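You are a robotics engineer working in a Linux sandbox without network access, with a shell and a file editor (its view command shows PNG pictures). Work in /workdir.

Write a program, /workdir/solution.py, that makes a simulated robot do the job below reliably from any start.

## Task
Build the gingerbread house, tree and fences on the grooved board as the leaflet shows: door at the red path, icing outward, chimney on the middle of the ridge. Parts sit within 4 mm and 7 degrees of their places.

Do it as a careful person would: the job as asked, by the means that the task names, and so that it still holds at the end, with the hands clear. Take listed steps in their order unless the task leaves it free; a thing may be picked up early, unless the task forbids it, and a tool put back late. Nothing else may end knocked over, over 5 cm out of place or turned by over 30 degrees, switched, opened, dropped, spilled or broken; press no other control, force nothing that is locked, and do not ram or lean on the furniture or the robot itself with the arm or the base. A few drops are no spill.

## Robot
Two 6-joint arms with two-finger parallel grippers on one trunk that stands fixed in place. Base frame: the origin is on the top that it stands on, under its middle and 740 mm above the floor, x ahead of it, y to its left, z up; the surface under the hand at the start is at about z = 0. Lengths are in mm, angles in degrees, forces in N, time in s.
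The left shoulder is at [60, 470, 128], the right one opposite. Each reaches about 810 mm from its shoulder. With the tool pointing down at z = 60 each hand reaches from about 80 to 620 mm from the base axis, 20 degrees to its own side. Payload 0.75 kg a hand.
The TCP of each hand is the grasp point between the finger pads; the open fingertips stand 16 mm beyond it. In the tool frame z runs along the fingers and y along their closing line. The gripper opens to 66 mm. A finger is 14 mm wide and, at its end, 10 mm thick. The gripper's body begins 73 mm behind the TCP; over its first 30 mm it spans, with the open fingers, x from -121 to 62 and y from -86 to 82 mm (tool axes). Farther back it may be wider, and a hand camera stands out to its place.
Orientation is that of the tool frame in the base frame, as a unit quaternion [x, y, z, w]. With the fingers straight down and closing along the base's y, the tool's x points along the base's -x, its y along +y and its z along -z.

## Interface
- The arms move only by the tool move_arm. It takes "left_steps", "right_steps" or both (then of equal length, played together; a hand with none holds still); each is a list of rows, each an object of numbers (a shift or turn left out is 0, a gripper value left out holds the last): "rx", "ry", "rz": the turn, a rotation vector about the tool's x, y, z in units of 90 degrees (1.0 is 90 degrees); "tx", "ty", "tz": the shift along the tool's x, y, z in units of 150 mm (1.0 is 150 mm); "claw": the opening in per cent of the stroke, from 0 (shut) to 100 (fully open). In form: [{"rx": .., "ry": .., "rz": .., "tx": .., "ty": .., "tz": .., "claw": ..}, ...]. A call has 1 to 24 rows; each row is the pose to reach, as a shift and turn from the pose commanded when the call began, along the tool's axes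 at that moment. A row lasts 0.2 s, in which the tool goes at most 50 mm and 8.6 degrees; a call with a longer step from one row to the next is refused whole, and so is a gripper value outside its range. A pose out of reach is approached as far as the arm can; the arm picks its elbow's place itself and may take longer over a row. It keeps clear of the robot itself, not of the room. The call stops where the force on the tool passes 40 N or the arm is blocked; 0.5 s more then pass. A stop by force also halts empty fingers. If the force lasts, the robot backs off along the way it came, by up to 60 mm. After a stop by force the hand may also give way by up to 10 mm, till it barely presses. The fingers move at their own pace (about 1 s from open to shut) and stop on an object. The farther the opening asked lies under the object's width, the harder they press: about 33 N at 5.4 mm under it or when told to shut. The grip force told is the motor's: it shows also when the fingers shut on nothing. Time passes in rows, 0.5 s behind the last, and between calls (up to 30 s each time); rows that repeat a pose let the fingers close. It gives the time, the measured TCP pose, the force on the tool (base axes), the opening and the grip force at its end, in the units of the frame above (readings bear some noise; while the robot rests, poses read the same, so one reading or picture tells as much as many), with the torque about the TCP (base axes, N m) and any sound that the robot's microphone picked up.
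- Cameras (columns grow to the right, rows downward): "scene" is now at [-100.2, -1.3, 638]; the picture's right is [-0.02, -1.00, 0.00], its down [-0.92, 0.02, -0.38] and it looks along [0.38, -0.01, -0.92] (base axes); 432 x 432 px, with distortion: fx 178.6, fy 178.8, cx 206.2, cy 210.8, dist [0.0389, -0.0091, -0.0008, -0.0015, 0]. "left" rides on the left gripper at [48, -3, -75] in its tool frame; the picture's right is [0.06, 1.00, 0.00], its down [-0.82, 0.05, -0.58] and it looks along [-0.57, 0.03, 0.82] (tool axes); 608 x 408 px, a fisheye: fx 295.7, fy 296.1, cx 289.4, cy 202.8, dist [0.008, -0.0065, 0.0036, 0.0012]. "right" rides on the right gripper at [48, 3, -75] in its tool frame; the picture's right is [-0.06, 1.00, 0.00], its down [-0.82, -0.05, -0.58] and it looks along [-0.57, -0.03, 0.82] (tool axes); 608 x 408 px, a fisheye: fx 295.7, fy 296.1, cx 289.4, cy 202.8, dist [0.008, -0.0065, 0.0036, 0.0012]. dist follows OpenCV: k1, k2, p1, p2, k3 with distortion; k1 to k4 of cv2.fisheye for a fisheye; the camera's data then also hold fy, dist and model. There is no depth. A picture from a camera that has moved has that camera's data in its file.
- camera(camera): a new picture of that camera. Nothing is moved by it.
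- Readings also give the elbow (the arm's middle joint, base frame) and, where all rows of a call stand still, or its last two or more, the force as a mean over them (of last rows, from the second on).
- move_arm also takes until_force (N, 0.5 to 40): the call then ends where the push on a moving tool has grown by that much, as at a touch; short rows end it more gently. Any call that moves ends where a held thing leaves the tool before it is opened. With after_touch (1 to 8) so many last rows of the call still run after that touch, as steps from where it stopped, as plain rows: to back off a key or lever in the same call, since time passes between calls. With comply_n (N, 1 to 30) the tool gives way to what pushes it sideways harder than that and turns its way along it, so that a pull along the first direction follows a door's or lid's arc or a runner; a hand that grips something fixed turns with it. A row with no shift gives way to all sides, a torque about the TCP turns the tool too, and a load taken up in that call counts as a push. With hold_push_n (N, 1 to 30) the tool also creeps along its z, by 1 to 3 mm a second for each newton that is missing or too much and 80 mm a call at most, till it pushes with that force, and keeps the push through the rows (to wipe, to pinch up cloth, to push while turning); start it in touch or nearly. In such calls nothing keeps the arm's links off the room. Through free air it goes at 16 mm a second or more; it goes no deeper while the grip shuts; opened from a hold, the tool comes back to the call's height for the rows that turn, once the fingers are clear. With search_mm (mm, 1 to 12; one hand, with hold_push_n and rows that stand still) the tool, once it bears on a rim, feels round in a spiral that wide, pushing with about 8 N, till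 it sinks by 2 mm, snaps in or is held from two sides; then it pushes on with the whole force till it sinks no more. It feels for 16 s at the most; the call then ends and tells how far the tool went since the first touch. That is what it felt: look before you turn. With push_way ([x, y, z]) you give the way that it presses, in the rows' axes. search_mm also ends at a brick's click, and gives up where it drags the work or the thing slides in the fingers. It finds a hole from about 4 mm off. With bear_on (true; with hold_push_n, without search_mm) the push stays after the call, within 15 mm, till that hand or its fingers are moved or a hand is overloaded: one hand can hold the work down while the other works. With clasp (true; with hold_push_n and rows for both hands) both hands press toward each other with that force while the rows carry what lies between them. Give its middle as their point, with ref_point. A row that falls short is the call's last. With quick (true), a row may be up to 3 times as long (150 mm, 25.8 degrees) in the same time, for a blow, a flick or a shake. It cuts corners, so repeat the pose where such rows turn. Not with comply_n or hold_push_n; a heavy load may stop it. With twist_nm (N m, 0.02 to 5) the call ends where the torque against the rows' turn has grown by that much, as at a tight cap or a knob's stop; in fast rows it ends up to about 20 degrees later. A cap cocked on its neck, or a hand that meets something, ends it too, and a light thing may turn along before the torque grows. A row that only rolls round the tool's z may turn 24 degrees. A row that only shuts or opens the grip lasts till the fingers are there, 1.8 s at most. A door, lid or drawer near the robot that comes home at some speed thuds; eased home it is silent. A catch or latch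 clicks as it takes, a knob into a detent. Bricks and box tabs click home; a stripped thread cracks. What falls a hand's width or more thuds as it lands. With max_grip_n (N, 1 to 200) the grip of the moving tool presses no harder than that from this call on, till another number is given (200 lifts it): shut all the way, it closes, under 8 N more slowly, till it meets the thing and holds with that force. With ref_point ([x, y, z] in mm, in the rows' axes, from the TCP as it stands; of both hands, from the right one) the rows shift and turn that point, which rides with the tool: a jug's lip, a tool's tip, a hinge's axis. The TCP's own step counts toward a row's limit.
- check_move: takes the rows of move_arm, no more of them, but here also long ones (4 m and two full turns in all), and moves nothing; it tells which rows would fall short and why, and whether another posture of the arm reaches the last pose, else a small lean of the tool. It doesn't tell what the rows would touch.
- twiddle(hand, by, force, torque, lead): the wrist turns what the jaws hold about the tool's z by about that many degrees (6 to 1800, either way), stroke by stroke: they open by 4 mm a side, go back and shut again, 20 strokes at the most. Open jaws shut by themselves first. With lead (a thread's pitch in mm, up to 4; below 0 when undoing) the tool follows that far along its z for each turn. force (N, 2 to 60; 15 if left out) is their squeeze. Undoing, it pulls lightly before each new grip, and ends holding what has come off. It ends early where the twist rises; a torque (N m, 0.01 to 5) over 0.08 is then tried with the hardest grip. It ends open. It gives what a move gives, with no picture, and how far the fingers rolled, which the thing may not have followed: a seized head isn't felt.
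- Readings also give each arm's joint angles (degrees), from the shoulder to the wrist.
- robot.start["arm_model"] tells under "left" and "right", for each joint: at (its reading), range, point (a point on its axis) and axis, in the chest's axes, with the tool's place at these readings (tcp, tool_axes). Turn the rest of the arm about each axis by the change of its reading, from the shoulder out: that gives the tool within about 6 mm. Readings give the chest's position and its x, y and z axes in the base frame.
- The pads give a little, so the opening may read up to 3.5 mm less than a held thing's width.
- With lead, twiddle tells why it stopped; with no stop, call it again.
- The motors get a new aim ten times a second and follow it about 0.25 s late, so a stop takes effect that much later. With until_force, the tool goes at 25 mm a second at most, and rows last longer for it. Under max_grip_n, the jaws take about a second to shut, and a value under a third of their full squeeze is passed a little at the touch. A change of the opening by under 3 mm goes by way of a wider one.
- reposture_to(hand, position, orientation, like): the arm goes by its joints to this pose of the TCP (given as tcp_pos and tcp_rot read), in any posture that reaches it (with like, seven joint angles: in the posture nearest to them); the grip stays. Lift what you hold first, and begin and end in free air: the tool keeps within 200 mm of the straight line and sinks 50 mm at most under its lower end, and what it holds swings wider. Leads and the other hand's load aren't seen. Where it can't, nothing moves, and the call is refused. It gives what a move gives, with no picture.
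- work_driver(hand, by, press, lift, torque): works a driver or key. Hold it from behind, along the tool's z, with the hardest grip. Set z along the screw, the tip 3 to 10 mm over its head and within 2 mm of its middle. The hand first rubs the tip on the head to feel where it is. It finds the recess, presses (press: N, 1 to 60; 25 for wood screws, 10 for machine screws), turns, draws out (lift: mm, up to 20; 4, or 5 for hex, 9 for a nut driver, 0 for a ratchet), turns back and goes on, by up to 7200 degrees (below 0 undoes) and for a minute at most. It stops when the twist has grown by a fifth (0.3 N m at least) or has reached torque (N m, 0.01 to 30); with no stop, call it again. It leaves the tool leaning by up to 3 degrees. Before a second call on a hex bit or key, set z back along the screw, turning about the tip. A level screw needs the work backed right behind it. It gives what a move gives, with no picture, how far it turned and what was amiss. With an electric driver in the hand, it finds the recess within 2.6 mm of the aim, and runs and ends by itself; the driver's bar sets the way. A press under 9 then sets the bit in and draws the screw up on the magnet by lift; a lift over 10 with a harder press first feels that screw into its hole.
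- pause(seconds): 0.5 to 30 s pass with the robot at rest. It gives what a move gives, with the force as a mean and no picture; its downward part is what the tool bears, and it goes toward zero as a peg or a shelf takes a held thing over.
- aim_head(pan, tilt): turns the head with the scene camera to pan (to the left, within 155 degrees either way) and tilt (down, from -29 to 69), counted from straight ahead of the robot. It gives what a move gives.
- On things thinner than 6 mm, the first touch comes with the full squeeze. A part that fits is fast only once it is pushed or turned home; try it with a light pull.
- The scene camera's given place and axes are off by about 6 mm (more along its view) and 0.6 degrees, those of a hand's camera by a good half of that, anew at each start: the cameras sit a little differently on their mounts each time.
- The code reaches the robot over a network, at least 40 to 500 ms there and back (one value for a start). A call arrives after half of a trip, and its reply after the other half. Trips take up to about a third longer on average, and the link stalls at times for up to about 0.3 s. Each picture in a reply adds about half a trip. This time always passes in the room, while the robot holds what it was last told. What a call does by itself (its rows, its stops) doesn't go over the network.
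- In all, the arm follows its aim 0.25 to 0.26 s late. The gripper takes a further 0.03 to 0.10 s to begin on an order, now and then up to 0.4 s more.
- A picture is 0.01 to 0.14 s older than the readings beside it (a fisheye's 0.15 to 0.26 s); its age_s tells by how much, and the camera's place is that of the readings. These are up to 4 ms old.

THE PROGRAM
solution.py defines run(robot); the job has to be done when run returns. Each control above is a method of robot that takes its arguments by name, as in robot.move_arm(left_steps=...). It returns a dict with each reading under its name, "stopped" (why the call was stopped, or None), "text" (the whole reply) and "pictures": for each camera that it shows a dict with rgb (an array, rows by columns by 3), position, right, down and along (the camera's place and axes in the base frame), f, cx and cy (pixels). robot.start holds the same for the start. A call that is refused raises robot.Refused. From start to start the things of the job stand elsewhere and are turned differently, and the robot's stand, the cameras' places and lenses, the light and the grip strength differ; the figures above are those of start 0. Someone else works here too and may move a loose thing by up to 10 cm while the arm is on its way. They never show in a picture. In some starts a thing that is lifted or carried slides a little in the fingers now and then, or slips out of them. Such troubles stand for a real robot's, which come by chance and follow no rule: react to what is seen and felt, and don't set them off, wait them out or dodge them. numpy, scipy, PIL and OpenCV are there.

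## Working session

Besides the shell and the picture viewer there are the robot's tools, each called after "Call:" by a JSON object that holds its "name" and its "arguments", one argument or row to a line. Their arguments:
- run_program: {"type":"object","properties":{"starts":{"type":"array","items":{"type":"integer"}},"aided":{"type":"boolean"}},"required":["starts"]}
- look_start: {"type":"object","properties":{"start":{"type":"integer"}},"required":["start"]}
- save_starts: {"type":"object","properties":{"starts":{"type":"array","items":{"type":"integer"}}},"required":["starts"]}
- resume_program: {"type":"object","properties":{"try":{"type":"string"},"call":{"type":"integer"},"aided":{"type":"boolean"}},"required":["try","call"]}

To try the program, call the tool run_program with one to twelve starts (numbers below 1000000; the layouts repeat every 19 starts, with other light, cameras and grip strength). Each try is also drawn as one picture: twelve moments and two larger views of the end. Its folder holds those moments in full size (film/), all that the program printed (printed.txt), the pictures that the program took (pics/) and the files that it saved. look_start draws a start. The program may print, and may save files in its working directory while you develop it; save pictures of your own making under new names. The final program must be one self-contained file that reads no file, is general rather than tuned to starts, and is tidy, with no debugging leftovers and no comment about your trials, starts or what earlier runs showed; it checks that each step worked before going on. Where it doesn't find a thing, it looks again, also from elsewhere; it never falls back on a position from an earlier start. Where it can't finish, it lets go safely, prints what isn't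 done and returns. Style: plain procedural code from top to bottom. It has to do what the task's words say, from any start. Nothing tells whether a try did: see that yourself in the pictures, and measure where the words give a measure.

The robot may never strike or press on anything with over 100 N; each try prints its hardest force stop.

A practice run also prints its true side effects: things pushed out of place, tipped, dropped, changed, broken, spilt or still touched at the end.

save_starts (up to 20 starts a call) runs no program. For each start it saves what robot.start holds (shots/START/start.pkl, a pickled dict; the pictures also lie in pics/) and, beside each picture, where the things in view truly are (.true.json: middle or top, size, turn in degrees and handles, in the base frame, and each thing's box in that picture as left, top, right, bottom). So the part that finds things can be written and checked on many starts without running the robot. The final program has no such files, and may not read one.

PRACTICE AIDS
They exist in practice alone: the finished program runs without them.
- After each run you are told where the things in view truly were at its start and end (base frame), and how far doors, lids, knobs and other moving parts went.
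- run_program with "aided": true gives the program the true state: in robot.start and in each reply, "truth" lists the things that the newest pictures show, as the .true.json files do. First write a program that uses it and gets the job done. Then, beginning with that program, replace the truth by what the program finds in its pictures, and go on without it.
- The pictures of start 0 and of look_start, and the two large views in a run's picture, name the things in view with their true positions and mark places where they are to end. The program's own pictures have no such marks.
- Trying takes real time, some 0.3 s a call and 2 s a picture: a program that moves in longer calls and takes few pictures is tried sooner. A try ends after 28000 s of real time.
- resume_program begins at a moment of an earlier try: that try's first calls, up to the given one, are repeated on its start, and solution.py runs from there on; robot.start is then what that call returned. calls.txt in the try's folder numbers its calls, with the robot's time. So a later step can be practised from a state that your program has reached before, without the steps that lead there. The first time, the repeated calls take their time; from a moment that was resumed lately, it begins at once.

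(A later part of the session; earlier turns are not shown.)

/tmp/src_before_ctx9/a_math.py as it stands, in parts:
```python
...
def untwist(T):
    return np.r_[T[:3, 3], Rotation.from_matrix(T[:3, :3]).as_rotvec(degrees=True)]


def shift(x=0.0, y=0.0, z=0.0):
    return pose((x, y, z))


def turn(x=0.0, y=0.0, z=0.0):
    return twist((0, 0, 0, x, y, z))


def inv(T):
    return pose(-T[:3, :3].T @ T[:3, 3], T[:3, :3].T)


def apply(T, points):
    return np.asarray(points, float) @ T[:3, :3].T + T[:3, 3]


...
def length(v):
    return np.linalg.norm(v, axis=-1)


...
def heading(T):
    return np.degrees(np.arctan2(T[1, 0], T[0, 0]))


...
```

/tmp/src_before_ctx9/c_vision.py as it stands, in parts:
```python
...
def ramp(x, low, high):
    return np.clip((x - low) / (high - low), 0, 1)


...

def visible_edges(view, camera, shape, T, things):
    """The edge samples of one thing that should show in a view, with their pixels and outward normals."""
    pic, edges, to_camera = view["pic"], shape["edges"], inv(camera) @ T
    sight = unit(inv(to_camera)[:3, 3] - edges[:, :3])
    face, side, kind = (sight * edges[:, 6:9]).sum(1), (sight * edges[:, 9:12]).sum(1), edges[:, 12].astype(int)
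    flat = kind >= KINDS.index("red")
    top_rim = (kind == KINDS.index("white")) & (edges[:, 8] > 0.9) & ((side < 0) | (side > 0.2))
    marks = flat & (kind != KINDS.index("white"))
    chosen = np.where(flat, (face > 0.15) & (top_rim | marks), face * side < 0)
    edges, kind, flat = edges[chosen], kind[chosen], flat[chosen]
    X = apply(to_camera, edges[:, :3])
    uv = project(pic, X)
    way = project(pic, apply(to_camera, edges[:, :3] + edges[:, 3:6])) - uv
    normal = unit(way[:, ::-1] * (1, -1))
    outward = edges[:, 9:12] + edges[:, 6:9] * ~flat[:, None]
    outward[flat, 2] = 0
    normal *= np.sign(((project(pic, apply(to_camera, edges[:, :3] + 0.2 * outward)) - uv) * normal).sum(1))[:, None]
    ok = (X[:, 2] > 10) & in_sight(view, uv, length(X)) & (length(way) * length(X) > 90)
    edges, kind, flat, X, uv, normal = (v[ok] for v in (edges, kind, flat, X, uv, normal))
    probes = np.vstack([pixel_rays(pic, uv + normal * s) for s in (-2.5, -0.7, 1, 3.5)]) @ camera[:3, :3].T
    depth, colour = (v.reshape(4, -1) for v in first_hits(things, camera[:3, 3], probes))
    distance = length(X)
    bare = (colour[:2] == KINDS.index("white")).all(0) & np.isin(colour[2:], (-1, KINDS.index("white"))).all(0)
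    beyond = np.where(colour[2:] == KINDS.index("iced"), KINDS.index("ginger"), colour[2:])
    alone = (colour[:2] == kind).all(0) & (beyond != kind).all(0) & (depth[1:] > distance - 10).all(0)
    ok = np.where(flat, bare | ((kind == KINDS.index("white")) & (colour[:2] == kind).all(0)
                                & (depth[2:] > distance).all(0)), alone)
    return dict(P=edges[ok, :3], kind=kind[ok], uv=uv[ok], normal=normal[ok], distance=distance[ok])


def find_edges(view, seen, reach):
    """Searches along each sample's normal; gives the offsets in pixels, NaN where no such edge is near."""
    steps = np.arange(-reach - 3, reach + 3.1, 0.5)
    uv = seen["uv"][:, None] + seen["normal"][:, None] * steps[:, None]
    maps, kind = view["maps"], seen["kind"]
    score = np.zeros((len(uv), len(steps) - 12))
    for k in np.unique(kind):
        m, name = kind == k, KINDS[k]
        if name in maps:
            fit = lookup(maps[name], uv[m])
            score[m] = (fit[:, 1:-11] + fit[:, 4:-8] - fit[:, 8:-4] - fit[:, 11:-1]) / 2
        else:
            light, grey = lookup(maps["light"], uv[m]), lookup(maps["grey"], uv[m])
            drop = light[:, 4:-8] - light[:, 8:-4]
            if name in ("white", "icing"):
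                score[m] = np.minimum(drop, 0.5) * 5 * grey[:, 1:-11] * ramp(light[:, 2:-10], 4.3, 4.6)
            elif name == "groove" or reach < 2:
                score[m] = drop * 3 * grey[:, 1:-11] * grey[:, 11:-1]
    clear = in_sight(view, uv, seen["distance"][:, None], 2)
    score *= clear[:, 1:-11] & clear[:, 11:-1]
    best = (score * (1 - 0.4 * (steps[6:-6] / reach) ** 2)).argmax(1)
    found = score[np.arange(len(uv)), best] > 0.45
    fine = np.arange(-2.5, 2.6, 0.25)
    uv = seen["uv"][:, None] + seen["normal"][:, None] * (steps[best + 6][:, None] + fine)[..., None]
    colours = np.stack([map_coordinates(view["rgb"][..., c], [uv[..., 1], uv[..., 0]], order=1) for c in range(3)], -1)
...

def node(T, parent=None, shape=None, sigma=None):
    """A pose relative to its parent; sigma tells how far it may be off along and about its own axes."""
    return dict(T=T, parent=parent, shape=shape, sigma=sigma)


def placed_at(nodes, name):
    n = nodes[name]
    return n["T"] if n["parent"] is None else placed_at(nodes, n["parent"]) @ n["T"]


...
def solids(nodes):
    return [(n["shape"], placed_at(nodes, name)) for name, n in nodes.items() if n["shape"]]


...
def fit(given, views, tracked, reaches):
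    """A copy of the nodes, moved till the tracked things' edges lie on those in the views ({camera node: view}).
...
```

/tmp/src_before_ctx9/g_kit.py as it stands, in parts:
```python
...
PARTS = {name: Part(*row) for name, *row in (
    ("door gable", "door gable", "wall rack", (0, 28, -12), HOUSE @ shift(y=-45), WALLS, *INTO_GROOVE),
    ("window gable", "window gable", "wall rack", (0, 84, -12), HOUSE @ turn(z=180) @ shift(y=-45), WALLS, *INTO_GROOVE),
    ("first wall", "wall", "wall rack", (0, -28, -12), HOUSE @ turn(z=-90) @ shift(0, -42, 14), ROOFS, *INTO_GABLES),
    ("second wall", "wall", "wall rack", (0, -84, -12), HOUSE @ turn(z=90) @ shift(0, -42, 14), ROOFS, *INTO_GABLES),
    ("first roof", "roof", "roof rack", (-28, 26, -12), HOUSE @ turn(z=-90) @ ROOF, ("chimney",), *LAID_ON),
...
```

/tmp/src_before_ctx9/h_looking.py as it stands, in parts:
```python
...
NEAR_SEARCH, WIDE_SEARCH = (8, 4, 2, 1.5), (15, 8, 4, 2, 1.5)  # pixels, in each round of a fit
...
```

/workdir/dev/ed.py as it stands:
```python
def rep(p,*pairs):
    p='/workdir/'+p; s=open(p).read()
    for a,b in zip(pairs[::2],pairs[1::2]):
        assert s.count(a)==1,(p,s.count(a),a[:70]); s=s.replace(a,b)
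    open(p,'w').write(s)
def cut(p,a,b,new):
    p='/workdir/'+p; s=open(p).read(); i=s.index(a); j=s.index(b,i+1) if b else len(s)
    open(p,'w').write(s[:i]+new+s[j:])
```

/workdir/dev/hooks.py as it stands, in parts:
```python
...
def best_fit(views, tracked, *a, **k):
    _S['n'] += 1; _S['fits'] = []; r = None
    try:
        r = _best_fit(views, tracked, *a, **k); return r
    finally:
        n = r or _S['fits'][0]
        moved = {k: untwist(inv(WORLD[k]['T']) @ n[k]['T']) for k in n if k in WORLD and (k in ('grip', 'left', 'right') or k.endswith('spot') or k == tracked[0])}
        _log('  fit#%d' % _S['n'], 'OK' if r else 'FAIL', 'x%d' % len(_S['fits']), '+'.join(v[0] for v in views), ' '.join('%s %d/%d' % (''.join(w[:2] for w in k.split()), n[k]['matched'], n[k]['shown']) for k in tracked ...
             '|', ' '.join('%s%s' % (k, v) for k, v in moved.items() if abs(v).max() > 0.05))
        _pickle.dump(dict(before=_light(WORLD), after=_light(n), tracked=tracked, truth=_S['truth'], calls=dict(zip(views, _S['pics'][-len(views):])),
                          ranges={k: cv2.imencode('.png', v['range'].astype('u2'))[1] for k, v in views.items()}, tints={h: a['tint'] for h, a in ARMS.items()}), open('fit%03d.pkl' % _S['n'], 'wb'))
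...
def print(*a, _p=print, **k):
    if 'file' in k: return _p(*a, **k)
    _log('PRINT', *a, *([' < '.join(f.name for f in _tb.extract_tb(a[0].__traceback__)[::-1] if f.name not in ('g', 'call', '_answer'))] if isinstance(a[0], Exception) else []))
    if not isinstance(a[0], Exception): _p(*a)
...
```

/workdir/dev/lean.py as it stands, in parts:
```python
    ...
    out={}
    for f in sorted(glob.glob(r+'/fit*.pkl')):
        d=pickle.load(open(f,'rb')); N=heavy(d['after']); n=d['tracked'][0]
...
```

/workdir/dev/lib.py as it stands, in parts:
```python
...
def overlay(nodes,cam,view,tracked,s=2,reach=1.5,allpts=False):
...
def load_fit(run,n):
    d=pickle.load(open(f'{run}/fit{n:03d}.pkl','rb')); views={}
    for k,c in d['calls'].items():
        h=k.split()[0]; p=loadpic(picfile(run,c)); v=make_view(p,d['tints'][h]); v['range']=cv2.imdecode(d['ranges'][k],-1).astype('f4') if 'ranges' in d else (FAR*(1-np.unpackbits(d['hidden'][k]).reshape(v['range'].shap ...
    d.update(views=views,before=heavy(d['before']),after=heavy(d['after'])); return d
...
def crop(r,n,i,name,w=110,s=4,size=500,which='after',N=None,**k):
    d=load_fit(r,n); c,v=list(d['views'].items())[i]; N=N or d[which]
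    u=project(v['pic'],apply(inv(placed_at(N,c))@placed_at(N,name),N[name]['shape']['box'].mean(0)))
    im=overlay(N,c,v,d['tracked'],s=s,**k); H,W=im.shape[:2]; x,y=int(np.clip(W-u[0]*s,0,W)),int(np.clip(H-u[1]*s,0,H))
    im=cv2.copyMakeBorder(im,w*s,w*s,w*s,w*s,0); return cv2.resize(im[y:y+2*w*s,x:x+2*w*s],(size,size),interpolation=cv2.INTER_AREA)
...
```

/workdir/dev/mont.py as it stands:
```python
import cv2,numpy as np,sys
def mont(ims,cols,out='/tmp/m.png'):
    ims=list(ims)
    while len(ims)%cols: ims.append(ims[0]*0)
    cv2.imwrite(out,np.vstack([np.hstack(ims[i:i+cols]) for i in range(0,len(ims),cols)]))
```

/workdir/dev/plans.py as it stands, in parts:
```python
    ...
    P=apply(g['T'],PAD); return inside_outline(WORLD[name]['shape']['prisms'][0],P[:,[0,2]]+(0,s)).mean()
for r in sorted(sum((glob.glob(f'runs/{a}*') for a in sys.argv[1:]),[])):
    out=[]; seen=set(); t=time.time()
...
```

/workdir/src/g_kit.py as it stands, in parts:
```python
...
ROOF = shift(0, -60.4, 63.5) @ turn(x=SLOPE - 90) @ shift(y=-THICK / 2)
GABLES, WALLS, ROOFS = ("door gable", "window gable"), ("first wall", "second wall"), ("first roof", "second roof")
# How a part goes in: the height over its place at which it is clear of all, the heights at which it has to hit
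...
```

```bash
cd /workdir && grep -n -E "fit#(7[6-9]|8[0-3]|9[0-9]|10[0-2]) " runs/026_start115/log.txt | cut -c1-330; cat > /tmp/t2.py <<'EOF'
exec(open('/workdir/dev/lib.py').read())
r='runs/026_start115'
d=load_fit(r,79)
N=d['after']
for c,v in d['views'].items():
    se=visible_edges(v,placed_at(N,c),N['second wall']['shape'],placed_at(N,'second wall'),solids(N))
    if len(se['P']):
        o=find_edges(v,se,1.5)
        print(c,len(o)); print(np.c_[se['P'],o][::3])
ims=[crop(r,79,1,'second wall',w=110,s=4,size=760,which=w) for w in ('before','after')]
cv2.imwrite('/tmp/m.png',np.hstack(ims))
EOF
rm -f /tmp/m.png; python3 /tmp/t2.py
```

```text
317:[403 t968 c255]   fit#76 OK x1 r sero 111/116 rora 41/41 lotr 0/0 uptr 0/0 fife 0/0 sefe 0/0 | roof rack spot[ 1.3 -0.9 -1.9 -0.4  0.3 -0.3] second roof[ 0.1  0.1 -0.4  0.1 -0.   0. ]
318:[406 t973 c256]   fit#77 OK x1 r sero 39/44 rora 56/56 lotr 0/0 uptr 0/0 fife 0/0 sefe 0/0 | roof rack spot[-0.8  0.8 -2.1 -0.2  0.4 -0. ] second roof[-0.1  0.2 -0.3  0.3 -0.   0. ]
324:[415 t1000 c265]   fit#78 OK x1 r+l sero 147/164 bo 265/287 doga 35/36 wiga 21/21 fiwa 40/53 sewa 67/69 firo 68/104 | board spot[ 1.4 -2.7 -1.   0.3  0.4 -0.1] left[ 1.7 -1.4  1.6 -0.1 -0.1  0.3] grip[-0.3  0.3 -0.6  0.4  0.7 -0. ]
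325:[418 t1002 c266]   fit#79 OK x1 r+l sero 159/169 bo 179/190 doga 16/22 wiga 16/23 fiwa 0/0 sewa 86/96 firo 0/0 | board spot[-3.1  0.8  0.8  0.1 -0.2 -0. ] left[-0.3 -0.2 -0.9 -0.  -0.  -0. ] grip[-0.1 -0.3  0.1 -0.3  0.  -0.1]
328:[423 t1008 c266]   fit#80 OK x1 r+l sero 122/131 bo 163/180 doga 12/19 wiga 14/20 fiwa 0/0 sewa 46/51 firo 0/0 | board spot[-1.1 -0.2  0.5  0.1 -0.1 -0. ] left[ 1.  -0.3  0.2 -0.1  0.1  0. ] grip[ 0.1 -0.   0.1 -0.  -0.1  0. ]
331:[428 t1012 c267]   fit#81 OK x2 r+l sero 115/128 bo 169/192 doga 3/26 wiga 13/22 fiwa 0/0 sewa 43/48 firo 11/11 | board spot[-0.9 -0.2  0.5  0.2 -0.2 -0. ] left[ 0.6 -0.1 -0.1 -0.1  0.1 -0.1] grip[ 0.1  0.1  0.   0.2 -0.1  0. ]
333:[431 t1016 c268]   fit#82 OK x1 r+l sero 157/170 bo 156/190 doga 16/24 wiga 16/22 fiwa 0/0 sewa 89/94 firo 0/0 | board spot[2.6 0.5 0.5 0.5 0.1 0. ] left[-0.7 -0.9  0.   0.   0.  -0. ] grip[ 0.1  0.  -0.2  0.  -0.   0. ]
336:[435 t1020 c268]   fit#83 OK x1 r+l sero 121/135 bo 166/179 doga 15/20 wiga 13/20 fiwa 0/0 sewa 48/53 firo 0/0 | board spot[-1.9 -0.3  0.6  0.3 -0.1 -0.1] left[ 0.3  0.3  0.4 -0.   0.1 -0. ] grip[ 0.   0.1  0.2  0.1 -0.1  0. ]
354:[467 t1050 c272]   fit#90 OK x1 r+l sero 121/130 bo 154/169 doga 13/18 wiga 13/19 fiwa 0/0 sewa 46/49 firo 0/0 | board spot[-0.4 -0.3  0.5  0.   0.   0. ] left[-0.3  0.4 -0.2  0.1  0.1 -0.2] grip[-0.   0.1  0.   0.2  0.  -0. ]
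356:[471 t1054 c273]   fit#91 OK x1 r+l sero 112/126 bo 171/187 doga 12/23 wiga 13/21 fiwa 0/0 sewa 44/49 firo 10/10 | board spot[-0.4  0.4  0.2  0.3 -0.   0. ] left[ 0.6  0.   0.1 -0.1 -0.1  0.1] grip[-0.   0.1 -0.   0.5 -0.1 -0.2]
358:[474 t1057 c274]   fit#92 OK x1 r+l sero 159/169 bo 167/185 doga 16/23 wiga 15/22 fiwa 0/0 sewa 89/96 firo 0/0 | board spot[ 1.4  0.1  0.8  0.4 -0.  -0.1] left[-0.8 -1.   0.2 -0.  -0.   0.1] grip[-0.  -0.1 -0.1 -0.1 -0.1 -0. ]
368:[485 t1087 c284]   fit#93 OK x1 l+r sero 146/176 | right[ 1.2 -1.9 -1.  -0.1 -0.1 -0. ] grip[ 0.  -0.3 -0.  -0.1  0.1 -0.4]
372:[487 t1092 c286]   fit#94 OK x1 l bo 136/156 doga 27/28 wiga 42/44 fiwa 29/31 sewa 44/46 firo 48/54 | board spot[ 3.3  0.8 -0.3  0.2  0.6 -0.1]
377:[493 t1116 c294]   fit#95 OK x1 r+l sero 129/150 bo 222/240 doga 30/30 wiga 16/16 fiwa 9/18 sewa 32/38 firo 76/101 | board spot[ 0.8 -1.4 -0.9  0.2  0.2  0.2] left[ 1.4 -1.3  1.7 -0.1  0.1  0.3] grip[-0.1 -0.  -0.1 -0.   0.2 -0.2]
378:[496 t1119 c295]   fit#96 OK x1 r+l sero 134/151 bo 177/196 doga 18/18 wiga 16/16 fiwa 4/6 sewa 32/38 firo 0/0 | board spot[-0.3  1.4  0.2  0.5  0.1 -0. ] left[ 0.1 -0.2 -1.2 -0.  -0.2  0.2] grip[-0.1  0.   0.1 -0.1  0.1  0. ]
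380:[499 t1122 c295]   fit#97 OK x1 r+l sero 126/137 bo 166/183 doga 14/14 wiga 14/14 fiwa 0/0 sewa 25/25 firo 0/0 | board spot[ 0.2 -0.3  0.2  0.4  0.1 -0.1] left[ 0.1 -0.1 -0.1  0.1  0.1 -0. ] grip[ 0.  -0.  -0.1  0.   0.  -0.1]
382:[502 t1124 c296]   fit#98 OK x1 r+l sero 108/122 bo 165/183 doga 15/15 wiga 15/15 fiwa 0/0 sewa 23/23 firo 11/15 | board spot[-0.2 -0.  -0.4  0.4  0.   0. ] left[ 0.4  0.3  0.1  0.  -0.  -0.1] grip[-0.   0.1  0.1  0.1 -0.   0. ]
386:[507 t1129 c297]   fit#99 OK x1 l+r sero 94/99 bo 170/192 doga 15/15 wiga 18/18 fiwa 0/0 sewa 24/25 firo 27/31 | board spot[-0.1  2.  -0.1  0.1  0.1  0.2] second roof[-0.1  0.5 -0.5  0.1 -0.  -1.2] right[ 0.1  2.4  0.4  0.2 -0.  -0.1]
392:[513 t1146 c305]   fit#100 OK x3 r ch 117/121 | chimney spot[-2.1 -0.2 -2.6 -0.5  0.3 -0.4]
395:[515 t1155 c311]   fit#101 OK x3 r ch 60/69 | chimney spot[ 1.   0.7 -5.1 -0.4 -0.4  0.5]
399:[518 t1166 c312]   fit#102 OK x1 r ch 63/73 | chimney spot[-1.7 -0.1 -0.2 -0.1  0.1  0. ]
left eye 96
[[ 56.8   -3.5    0.    -0.12]
 [ 62.5   -3.5    4.84  -0.15]
 [ 62.5   -3.5   12.53  -0.1 ]
 [ 62.5   -3.5   20.21  -0.09]
 [ 62.5   -3.5   27.9    0.01]
 [ 62.5   -3.5   35.59   0.03]
 [ 62.5   -3.5   43.27   0.  ]
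 [ 62.5   -3.5   50.96  -0.31]
 [ 57.73   3.5   55.8   -0.58]
 [ 35.14   3.5   55.8   -0.09]
 [ 27.61   3.5   55.8   -0.1 ]
 [ 20.08   3.5   55.8   -0.08]
 [ 12.55   3.5   55.8   -0.02]
 [  5.02   3.5   55.8   -0.25]
 [ -2.51   3.5   55.8   -0.02]
 [-10.04   3.5   55.8    0.  ]
 [-17.57   3.5   55.8    0.11]
 [-25.1    3.5   55.8    0.17]
 [-55.22   3.5   55.8    0.34]
 [ 62.5    1.25  55.8    0.3 ]
 [-62.5   -3.5    7.4   -1.28]
 [-62.5    1.25  55.8     nan]
 [-36.64  -3.5    0.     0.12]
 [-29.06  -3.5    0.    -0.33]
 [-21.48  -3.5    0.    -0.69]
 [-13.9   -3.5    0.    -0.87]
 [ -6.32  -3.5    0.    -0.7 ]
 [  1.26  -3.5    0.    -0.62]
 [  8.84  -3.5    0.    -0.6 ]
 [ 16.42  -3.5    0.    -0.34]
 [ 24.    -3.5    0.    -0.39]
 [ 31.58  -3.5    0.    -0.31]]
```

View /tmp/m.png

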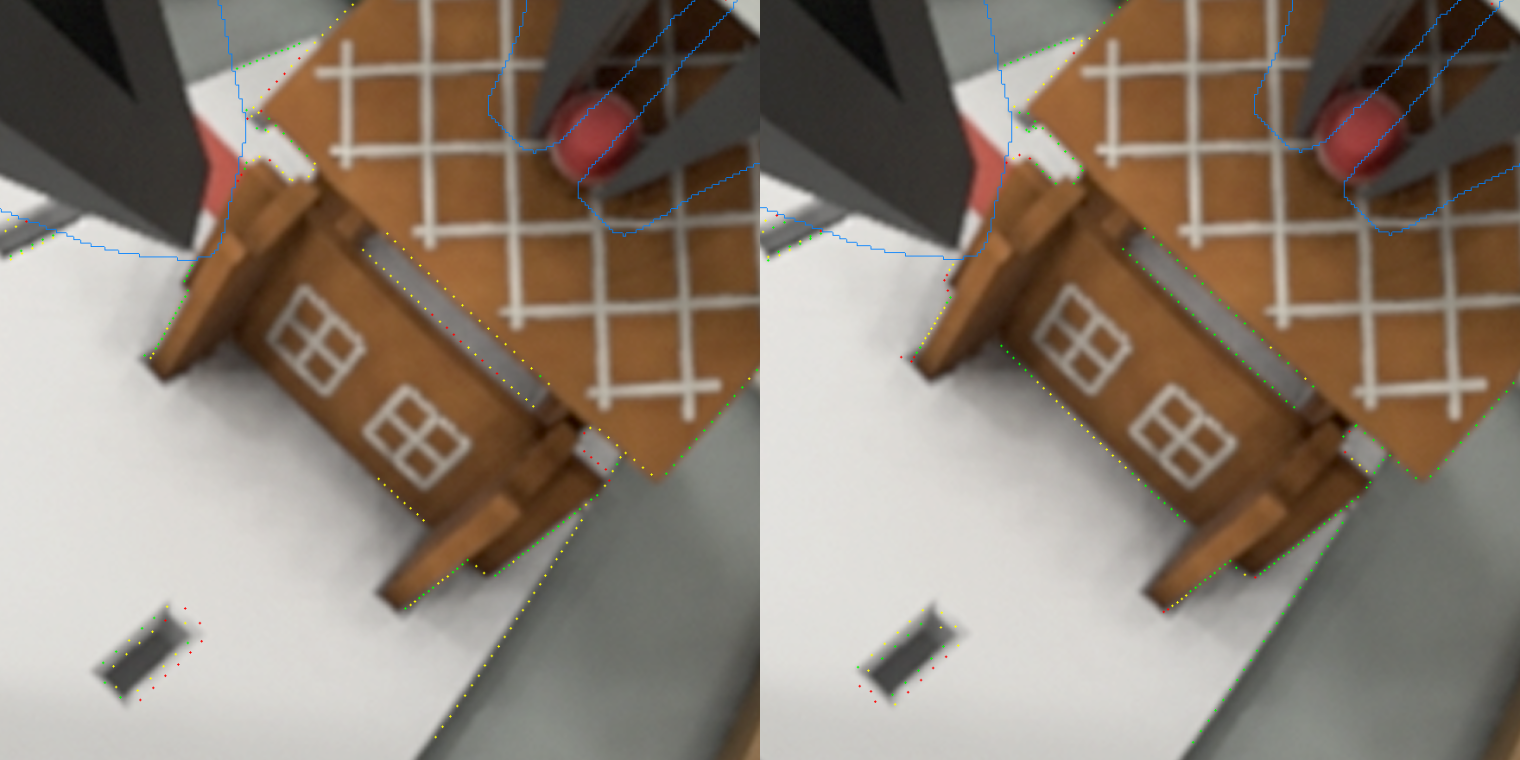

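```bash
cd /workdir && cat > /tmp/t3.py <<'EOF'
exec(open('/workdir/dev/lib.py').read())
r='runs/026_start115'
for n in (79,80):
  d=load_fit(r,n); B=d['before']
  for k,x in B.items():
    if k.endswith(' spot'): x['T']=shift(*x['T'][:2,3])@turn(z=heading(x['T']))
    x['T']=x.get('home',x['T'])
  def rep_(N,tag):
    s=''
    for c,v in d['views'].items():
        s+=' |'+c[0]
        for k in d['tracked']:
            se=visible_edges(v,placed_at(N,c),N[k]['shape'],placed_at(N,k),solids(N))
            if len(se['P']): o=find_edges(v,se,1.5); s+=' %s %d/%d'%(k[:2]+k.split()[-1][:2],(abs(o)<1).sum(),len(o))
    rel=untwist(inv(placed_at(N,'board')@PARTS['second roof'].goal)@placed_at(N,'second roof'))
    rel=inv(placed_at(N,'board'))@placed_at(N,'second roof')
    print(tag,'roof in board',rel[:3,3],'spot',untwist(inv(B['board spot']['T'])@N['board spot']['T']),s)
  rep_(B,'start')
  for reaches in ((8,),(8,4),(8,4,2,1.5),(4,2,1.5),(4,4,2,1.5),(8,8,4,4,2,1.5)):
    rep_(fit(B,d['views'],d['tracked'],reaches),str(reaches))
  for g in ((4,0,0),(-4,0,0),(0,0,3),(0,0,-3)):
    rep_(fit({**B,'board spot':dict(B['board spot'],T=B['board spot']['T']@shift(*g))},d['views'],d['tracked'],(8,4,2,1.5)),str(g))
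d=load_fit(r,79)
cv2.imwrite('/tmp/m.png',np.vstack([overlay(d[w],'right eye',d['views']['right eye'],d['tracked'],s=2.2)[:620] for w in ('before','after')]))
EOF
rm -f /tmp/m.png; python3 /tmp/t3.py
```

```text
start roof in board [21.2 26.4 85. ] spot [0. 0. 0. 0. 0. 0.]  |r sero 57/66 bobo 17/103 doga 0/4 wiga 1/4 |l sero 55/101 bobo 116/150 doga 16/17 wiga 15/16 sewa 43/75
(8,) roof in board [19.05 27.67 84.44] spot [-2.12  1.06  0.44  0.1  -0.11  0.06]  |r sero 57/67 bobo 87/106 doga 0/5 wiga 0/5 |l sero 100/104 bobo 100/155 doga 16/17 wiga 14/16 sewa 70/81
(8, 4) roof in board [17.9  27.87 84.01] spot [-3.1   0.82  0.83  0.01 -0.19 -0.02]  |r sero 59/68 bobo 85/107 doga 0/5 wiga 0/5 |l sero 100/104 bobo 122/152 doga 17/18 wiga 14/17 sewa 84/96
(8, 4, 2, 1.5) roof in board [17.9  27.66 84.14] spot [-3.05  0.78  0.82  0.09 -0.22 -0.01]  |r sero 59/68 bobo 84/105 doga 0/5 wiga 0/6 |l sero 99/104 bobo 120/147 doga 15/17 wiga 15/18 sewa 86/96
(4, 2, 1.5) roof in board [20.99 27.09 84.65] spot [-0.34  1.15  0.4   0.3   0.03 -0.02]  |r sero 57/66 bobo 90/104 doga 1/4 wiga 1/4 |l sero 99/103 bobo 135/154 doga 17/17 wiga 16/17 sewa 64/68
(4, 4, 2, 1.5) roof in board [20.97 27.09 84.64] spot [-0.36  1.15  0.4   0.3   0.03 -0.02]  |r sero 57/66 bobo 90/104 doga 1/4 wiga 1/4 |l sero 99/103 bobo 135/154 doga 17/17 wiga 16/17 sewa 64/68
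(8, 8, 4, 4, 2, 1.5) roof in board [20.72 27.08 84.59] spot [-0.65  1.12  0.46  0.31  0.06 -0.01]  |r sero 58/66 bobo 88/106 doga 1/4 wiga 1/4 |l sero 98/103 bobo 136/153 doga 17/17 wiga 16/17 sewa 64/69
(4, 0, 0) roof in board [21.38 27.09 84.73] spot [ 0.09  1.23  0.36  0.32  0.01 -0.02]  |r sero 58/66 bobo 90/106 doga 4/4 wiga 1/4 |l sero 100/104 bobo 136/156 doga 17/17 wiga 16/17 sewa 64/69
(-4, 0, 0) roof in board [17.59 27.7  84.09] spot [-3.4   0.7   0.82  0.06 -0.2  -0.02]  |r sero 59/68 bobo 86/106 doga 0/6 wiga 0/6 |l sero 100/104 bobo 118/145 doga 16/18 wiga 15/18 sewa 85/96
(0, 0, 3) roof in board [17.73 27.71 83.94] spot [-3.01  0.73  1.04  0.06 -0.32 -0.05]  |r sero 59/68 bobo 86/105 doga 0/5 wiga 0/6 |l sero 100/104 bobo 121/147 doga 17/18 wiga 16/18 sewa 86/96
(0, 0, -3) roof in board [19.89 27.03 84.65] spot [-1.53  0.96  0.34  0.33  0.09  0.  ]  |r sero 59/67 bobo 91/106 doga 0/5 wiga 2/5 |l sero 99/103 bobo 131/153 doga 17/17 wiga 13/16 sewa 68/72
start roof in board [21.84 26.66 57.94] spot [0. 0. 0. 0. 0. 0.]  |r sero 54/59 bobo 82/108 doga 0/5 wiga 0/4 |l sero 29/77 bobo 88/145 doga 2/14 wiga 7/14 sewa 10/29
(8,) roof in board [21.32 26.63 57.46] spot [-0.45 -0.04  0.51  0.03 -0.07  0.03]  |r sero 52/59 bobo 83/107 doga 0/4 wiga 0/4 |l sero 69/77 bobo 114/145 doga 13/14 wiga 13/14 sewa 29/39
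(8, 4) roof in board [20.96 26.74 57.35] spot [-0.8  -0.08  0.56 -0.01 -0.09  0.04]  |r sero 54/59 bobo 82/105 doga 0/5 wiga 0/5 |l sero 69/76 bobo 113/144 doga 12/14 wiga 14/15 sewa 45/50
(8, 4, 2, 1.5) roof in board [20.58 26.56 57.44] spot [-1.11 -0.25  0.52  0.06 -0.11 -0.02]  |r sero 52/59 bobo 82/106 doga 0/5 wiga 0/5 |l sero 69/75 bobo 112/139 doga 12/14 wiga 14/15 sewa 45/51
(4, 2, 1.5) roof in board [20.66 26.64 57.56] spot [-1.21 -0.19  0.38  0.03  0.    0.03]  |r sero 53/59 bobo 82/106 doga 0/5 wiga 0/5 |l sero 69/76 bobo 111/144 doga 12/14 wiga 12/14 sewa 27/47
(4, 4, 2, 1.5) roof in board [20.59 26.57 57.44] spot [-1.11 -0.24  0.51  0.06 -0.1  -0.01]  |r sero 52/59 bobo 82/106 doga 0/5 wiga 0/5 |l sero 69/75 bobo 111/140 doga 12/14 wiga 14/15 sewa 44/50
(8, 8, 4, 4, 2, 1.5) roof in board [20.77 26.53 57.47] spot [-0.95 -0.23  0.49  0.08 -0.08 -0.01]  |r sero 52/59 bobo 80/105 doga 0/5 wiga 0/5 |l sero 69/75 bobo 115/140 doga 12/14 wiga 14/15 sewa 46/50
(4, 0, 0) roof in board [20.9  26.55 57.49] spot [-0.77 -0.2   0.52  0.07 -0.12 -0.01]  |r sero 52/59 bobo 81/105 doga 0/5 wiga 0/5 |l sero 69/76 bobo 113/140 doga 12/14 wiga 14/15 sewa 44/50
(-4, 0, 0) roof in board [20.29 26.6  57.42] spot [-1.47 -0.27  0.47  0.05 -0.07  0.01]  |r sero 53/59 bobo 81/106 doga 0/5 wiga 0/5 |l sero 68/75 bobo 111/141 doga 12/14 wiga 14/15 sewa 44/50
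(0, 0, 3) roof in board [20.42 26.55 57.24] spot [-1.04 -0.33  0.77  0.05 -0.24 -0.09]  |r sero 52/59 bobo 81/106 doga 0/5 wiga 0/5 |l sero 69/76 bobo 110/137 doga 12/14 wiga 14/15 sewa 45/50
(0, 0, -3) roof in board [20.71 26.61 57.59] spot [-1.2  -0.17  0.3   0.05  0.02  0.05]  |r sero 53/59 bobo 80/105 doga 0/5 wiga 0/5 |l sero 69/75 bobo 112/143 doga 12/14 wiga 14/15 sewa 44/51
```

View /tmp/m.png

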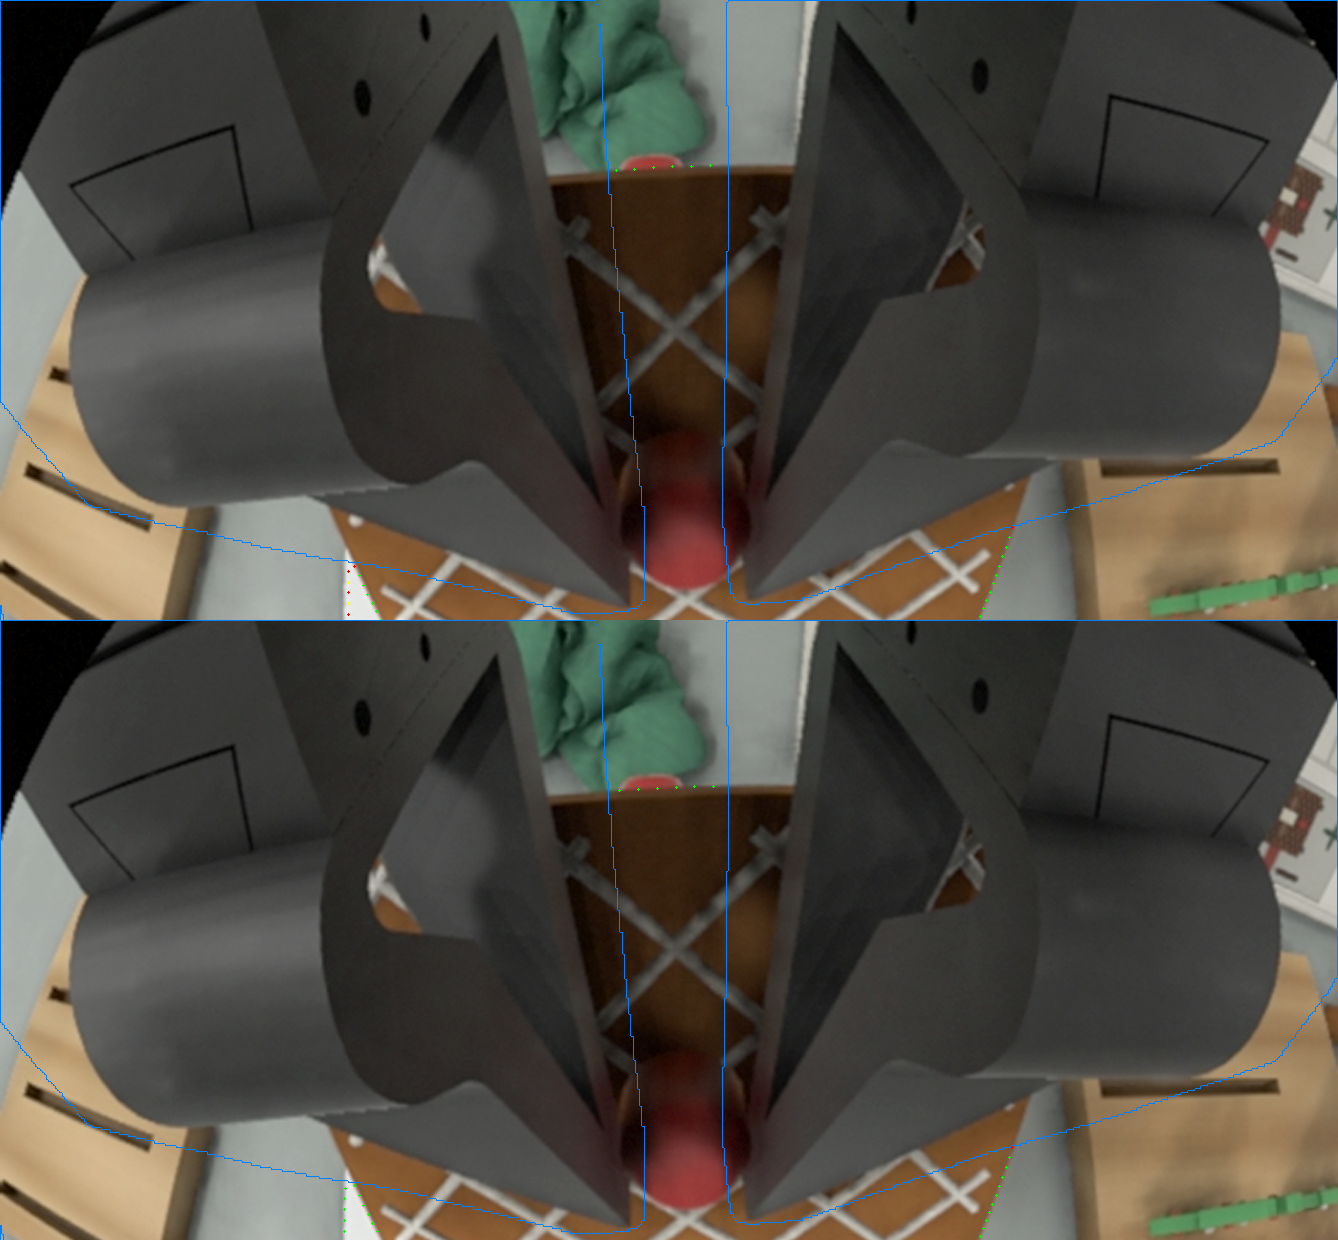

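```bash
cd /workdir && cat > /tmp/t4.py <<'EOF'
exec(open('/workdir/dev/lib.py').read())
import re
src=open('/workdir/src/c_vision.py').read()
old=visible_edges
s2=src.replace('(depth[1:] > distance - 10).all(0)','(depth[1] > distance - 10) & (depth[2:] > distance).all(0)')
assert s2!=src
g=dict(globals()); exec(s2[s2.index('def visible_edges'):s2.index('def find_edges')],globals()); new=visible_edges
r='runs/026_start115'
for n in list(range(78,93))+[95,96,97,98]:
  d=load_fit(r,n); B=d['before']
  for k,x in B.items():
    if k.endswith(' spot'): x['T']=shift(*x['T'][:2,3])@turn(z=heading(x['T']))
    x['T']=x.get('home',x['T'])
  out=''
  for f,reaches,dx in ((old,NEAR_SEARCH,0),(new,NEAR_SEARCH,0),(new,NEAR_SEARCH,4),(new,(8,6,4,3,2,1.5),0)):
    visible_edges=f
    N=fit({**B,'board spot':dict(B['board spot'],T=B['board spot']['T']@shift(dx))},d['views'],d['tracked'],reaches)
    rel=inv(placed_at(N,'board'))@placed_at(N,'second roof')
    out+=' | %s %d/%d'%(rel[:3,3].round(1),sum(N[k]['matched'] for k in d['tracked']),sum(N[k]['shown'] for k in d['tracked']))
  print(n,out)
EOF
python3 /tmp/t4.py
```

```text
78  | [ 24.9  22.  167.9] 643/734 | [ 24.3  22.4 167.6] 607/699 | [ 24.4  22.4 167.6] 609/699 | [ 24.4  22.4 167.6] 609/700
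79  | [17.9 27.7 84.1] 456/500 | [17.7 27.4 84.4] 422/474 | [21.4 27.1 84.7] 444/471 | [17.7 27.4 84.4] 423/474
80  | [20.6 26.6 57.4] 357/401 | [20.7 26.3 57.9] 324/373 | [21.  26.3 57.9] 324/373 | [20.6 26.3 57.9] 323/374
81  | [18.7 28.3 50.4] 346/429 | [17.8 28.3 50.6] 319/397 | [18.  28.2 50.7] 321/394 | [17.8 28.3 50.6] 319/397
82  | [19.3 28.5 85.9] 434/500 | [17.6 28.5 86. ] 401/450 | [17.7 28.5 86. ] 400/448 | [17.6 28.5 86. ] 401/451
83  | [18.7 26.5 59.6] 363/407 | [18.9 26.5 59.8] 320/376 | [23.3 26.2 60. ] 354/375 | [18.9 26.2 59.9] 330/373
84  | [17.9 28.5 51.1] 361/416 | [18.5 28.4 51.2] 331/384 | [22.5 28.4 51.2] 319/385 | [18.5 28.4 51.2] 331/384
85  | [18.5 29.3 84.6] 436/496 | [18.6 29.2 85. ] 397/462 | [18.7 29.2 85. ] 400/465 | [18.6 29.2 85. ] 398/464
86  | [20.8 26.  57.5] 344/390 | [20.7 25.9 57.9] 315/361 | [21.1 25.8 57.9] 315/361 | [20.7 25.8 57.9] 317/361
87  | [17.3 30.7 50.5] 360/428 | [17.5 30.5 50.7] 325/397 | [21.6 30.4 50.6] 334/393 | [17.5 30.6 50.6] 326/402
88  | [20.7 30.  86.7] 462/499 | [17.9 30.2 86.6] 391/452 | [18.  30.2 86.6] 391/452 | [17.9 30.2 86.6] 391/453
89  | [18.4 27.  57.9] 359/403 | [18.7 26.7 58.1] 329/372 | [23.1 26.9 58.2] 358/373 | [18.7 26.7 58.1] 329/372
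90  | [21.6 26.1 57.8] 347/385 | [21.8 25.8 58.3] 312/359 | [22.2 25.9 58.2] 318/359 | [21.8 25.8 58.3] 312/359
91  | [18.1 29.4 51.5] 362/416 | [18.6 29.2 51.5] 332/384 | [22.6 29.3 51.5] 339/385 | [18.6 29.2 51.5] 332/384
92  | [18.9 30.3 85.5] 446/495 | [19.  30.1 85.9] 411/464 | [19.1 30.1 85.9] 411/464 | [19.  30.1 85.9] 410/464
95  | [ 22.4  23.9 168. ] 514/593 | [ 22.4  23.9 168. ] 513/593 | [ 22.5  23.9 168. ] 513/593 | [ 22.4  23.9 168. ] 512/593
96  | [21.9 27.6 85. ] 381/425 | [21.8 27.6 85. ] 380/425 | [22.  27.6 85. ] 381/424 | [21.9 27.6 85. ] 382/425
97  | [21.7 26.  57.9] 345/373 | [21.7 26.  57.9] 345/373 | [21.7 26.  57.9] 344/372 | [21.7 26.  57.9] 345/373
98  | [21.9 26.4 51.9] 337/373 | [21.9 26.4 51.9] 337/373 | [22.  26.4 51.9] 338/373 | [21.9 26.4 51.9] 336/373
```

```bash
cd /workdir && cat > /tmp/t5.py <<'EOF'
exec(open('/workdir/dev/lib.py').read())
src=open('/workdir/src/c_vision.py').read()
s2=src.replace('(depth[1:] > distance - 10).all(0)','(depth[1] > distance - 10) & (depth[2:] > distance).all(0)')
exec(s2[s2.index('def visible_edges'):s2.index('def find_edges')],globals())
r='runs/026_start115'
d=load_fit(r,89); B=d['before']
for k,x in B.items():
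    if k.endswith(' spot'): x['T']=shift(*x['T'][:2,3])@turn(z=heading(x['T']))
    x['T']=x.get('home',x['T'])
ims=[]
for dx in (0,4):
    N=fit({**B,'board spot':dict(B['board spot'],T=B['board spot']['T']@shift(dx))},d['views'],d['tracked'],NEAR_SEARCH)
    print({k:untwist(inv(B[k]['T'])@N[k]['T']).round(1).tolist() for k in ('board spot','left','grip','second wall','door gable','window gable')})
    ims.append(np.vstack([overlay(N,'left eye',d['views']['left eye'],d['tracked'],s=2)[150:,200:1100],overlay(N,'right eye',d['views']['right eye'],d['tracked'],s=2)[470:,200:1100]]))
cv2.imwrite('/tmp/m.png',np.hstack(ims))
EOF
rm -f /tmp/m.png; python3 /tmp/t5.py
```

```text
{'board spot': [-2.6, -0.2, 0.1, 0.4, 0.1, -0.0], 'left': [-0.0, 0.7, 0.6, 0.1, -0.1, 0.0], 'grip': [-0.0, 0.1, 0.1, 0.1, 0.0, -0.0], 'second wall': [0.1, -0.0, 0.0, 0.0, 0.0, -0.0], 'door gable': [-0.4, 0.3, 0.0, -1.7, -0.0, 0.2], 'window gable': [-0.0, -0.1, 0.0, 0.3, -0.0, 0.0]}
{'board spot': [1.6, 0.6, 0.0, 0.4, 0.2, 0.0], 'left': [-0.1, 1.0, 1.0, 0.3, -0.2, 0.2], 'grip': [-0.2, 0.0, 0.0, 0.1, 0.2, -0.0], 'second wall': [0.9, -0.1, 0.0, 0.2, 0.0, -0.0], 'door gable': [-0.7, 0.1, -0.0, -0.8, -0.1, 0.1], 'window gable': [-0.1, -0.2, 0.0, 1.1, -0.0, 0.1]}
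```

View /tmp/m.png

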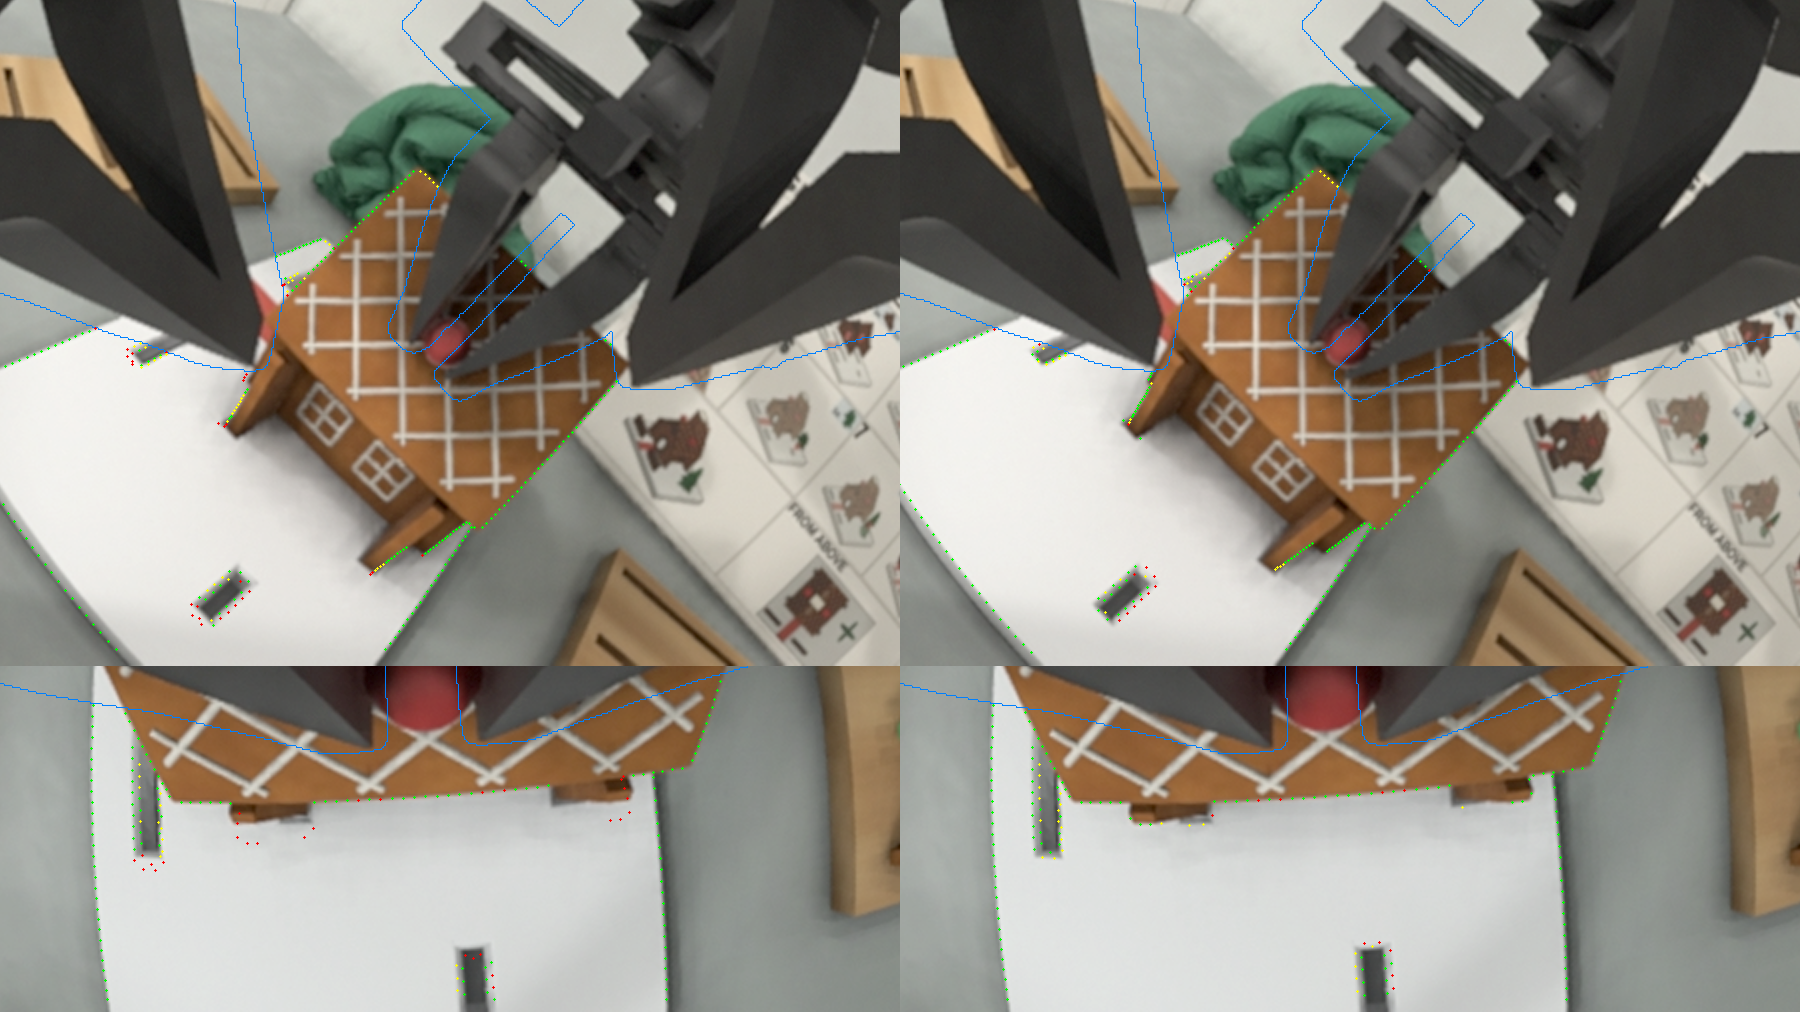

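```bash
cd /workdir && cat > /tmp/e3.py <<'EOF'
exec(open('dev/ed.py').read())
rep('src/c_vision.py',
'(depth[1:] > distance - 10).all(0)','(depth[1] > distance - 10) & (depth[2:] > distance).all(0)',
'''            if name in ("white", "icing"):
                score[m] = np.minimum(drop, 0.5) * 5 * grey[:, 1:-11] * ramp(light[:, 2:-10], 4.3, 4.6)
''',
'''            if name in ("white", "icing"):  # the edge of the bright top, not that of the dimmer side under it
                on_top = ramp(light, 4.3, 4.6) * ramp(light - np.maximum.accumulate(light, 1), -0.22, -0.1)
                score[m] = np.minimum(drop, 0.5) * 5 * grey[:, 1:-11] * on_top[:, 2:-10]
''')
EOF
python3 /tmp/e3.py; cat > /tmp/t6.py <<'EOF'
exec(open('/workdir/dev/lib.py').read())
import re
src=open('/tmp/src_before_ctx9/c_vision.py').read()
new=(visible_edges,find_edges)
exec(src[src.index('def visible_edges'):src.index('def node')],globals()); old=(visible_edges,find_edges)
for r in sorted(sum((glob.glob(f'runs/{a}*') for a in sys.argv[1:]),[])):
  tot=np.zeros((2,2)); cnt=0
  for f in sorted(glob.glob(r+'/fit*.pkl')):
    n=int(f[-7:-4]); d=load_fit(r,n); B=d['before']
    if 'board' not in d['tracked'] or n<13: continue
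    for k,x in B.items():
      if k.endswith(' spot'): x['T']=shift(*x['T'][:2,3])@turn(z=heading(x['T']))
      x['T']=x.get('home',x['T'])
    res=[]
    for visible_edges,find_edges in (old,new):
      N=fit(B,d['views'],d['tracked'],NEAR_SEARCH); t=d['tracked'][0]
      rel=inv(placed_at(N,'board'))@placed_at(N,t if t!='board' else list(d['views'])[0])
      res.append((apply(rel,N[t]['shape']['box'].mean(0)),sum(N[k]['matched'] for k in d['tracked']),sum(N[k]['shown'] for k in d['tracked'])))
    tot+=[x[1:] for x in res]; cnt+=1
    if length(res[0][0]-res[1][0])>1.2: print(r[5:],n,d['tracked'][0],*(' | %s %d/%d'%(x[0].round(1),*x[1:]) for x in res))
  print(r[5:],cnt,'share old %.3f new %.3f'%tuple(tot[:,0]/tot[:,1]),tot[:,0],flush=True)
EOF
(python3 /tmp/t6.py 026_start115 026_start113 026_start117 > /tmp/a.txt & python3 /tmp/t6.py 026_start118 026_start125 026_start126 > /tmp/b.txt; wait); cat /tmp/a.txt /tmp/b.txt
```

```text
026_start113 79 lower tree  | [92.6 35.2 22.6] 374/485  | [92.6 35.3 20.7] 417/447
026_start113 64 share old 0.909 new 0.912 [24526. 23664.]
026_start115 45 first wall  | [-83.3  24.5  28.9] 405/466  | [-82.7  24.9  27.2] 443/478
026_start115 79 second roof  | [ -4.4  27.9 125.8] 456/500  | [ -1.   27.1 126.4] 439/468
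026_start115 80 second roof  | [-0.9 27.  99.5] 357/401  | [  3.   26.4 100.1] 343/370
026_start115 81 second roof  | [-3.3 28.4 92.2] 346/429  | [ 0.1 28.3 92.6] 358/393
026_start115 82 second roof  | [ -2.6  28.3 127.8] 434/500  | [ -0.7  28.1 128.2] 444/469
026_start115 83 second roof  | [ -2.9  27.3 101.6] 363/407  | [  1.6  26.9 102. ] 353/374
026_start115 84 second roof  | [-4.6 28.6 92.7] 361/416  | [ 0.5 28.7 92.9] 360/388
026_start115 85 second roof  | [ -4.1  29.4 126.1] 436/496  | [ -0.2  28.9 126.9] 432/468
026_start115 86 second roof  | [-0.7 26.7 99.6] 344/390  | [  2.8  26.6 100.1] 334/363
026_start115 87 second roof  | [-4.8 30.8 92.3] 360/428  | [ 0.2 30.8 92.6] 370/397
026_start115 89 second roof  | [-3.3 27.8 99.9] 359/403  | [  1.3  27.6 100.2] 355/372
026_start115 90 second roof  | [-0.6 27.1 99.5] 347/385  | [  3.5  26.9 100.1] 341/362
026_start115 91 second roof  | [-4.4 29.5 93. ] 362/416  | [ 0.4 29.4 93.2] 359/391
026_start115 92 second roof  | [ -3.7  30.2 127.1] 446/495  | [  0.4  29.5 127.9] 438/463
026_start115 94 board  | [119.1 -52.7 197.9] 327/360  | [117.8 -52.1 199.3] 294/324
026_start115 83 share old 0.892 new 0.908 [34297. 33541.]
026_start117 58 share old 0.896 new 0.897 [24035. 23174.]
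026_start118 59 share old 0.899 new 0.899 [24337. 23645.]
026_start125 42 first wall  | [-82.5  26.8  27.5] 398/429  | [-82.3  24.6  27.8] 393/424
026_start125 63 share old 0.867 new 0.873 [24557. 24105.]
026_start126 88 chimney  | [-39.6  25.8 141.6] 508/555  | [-39.6  26.  143.6] 491/535
026_start126 74 share old 0.894 new 0.897 [29178. 28534.]
```

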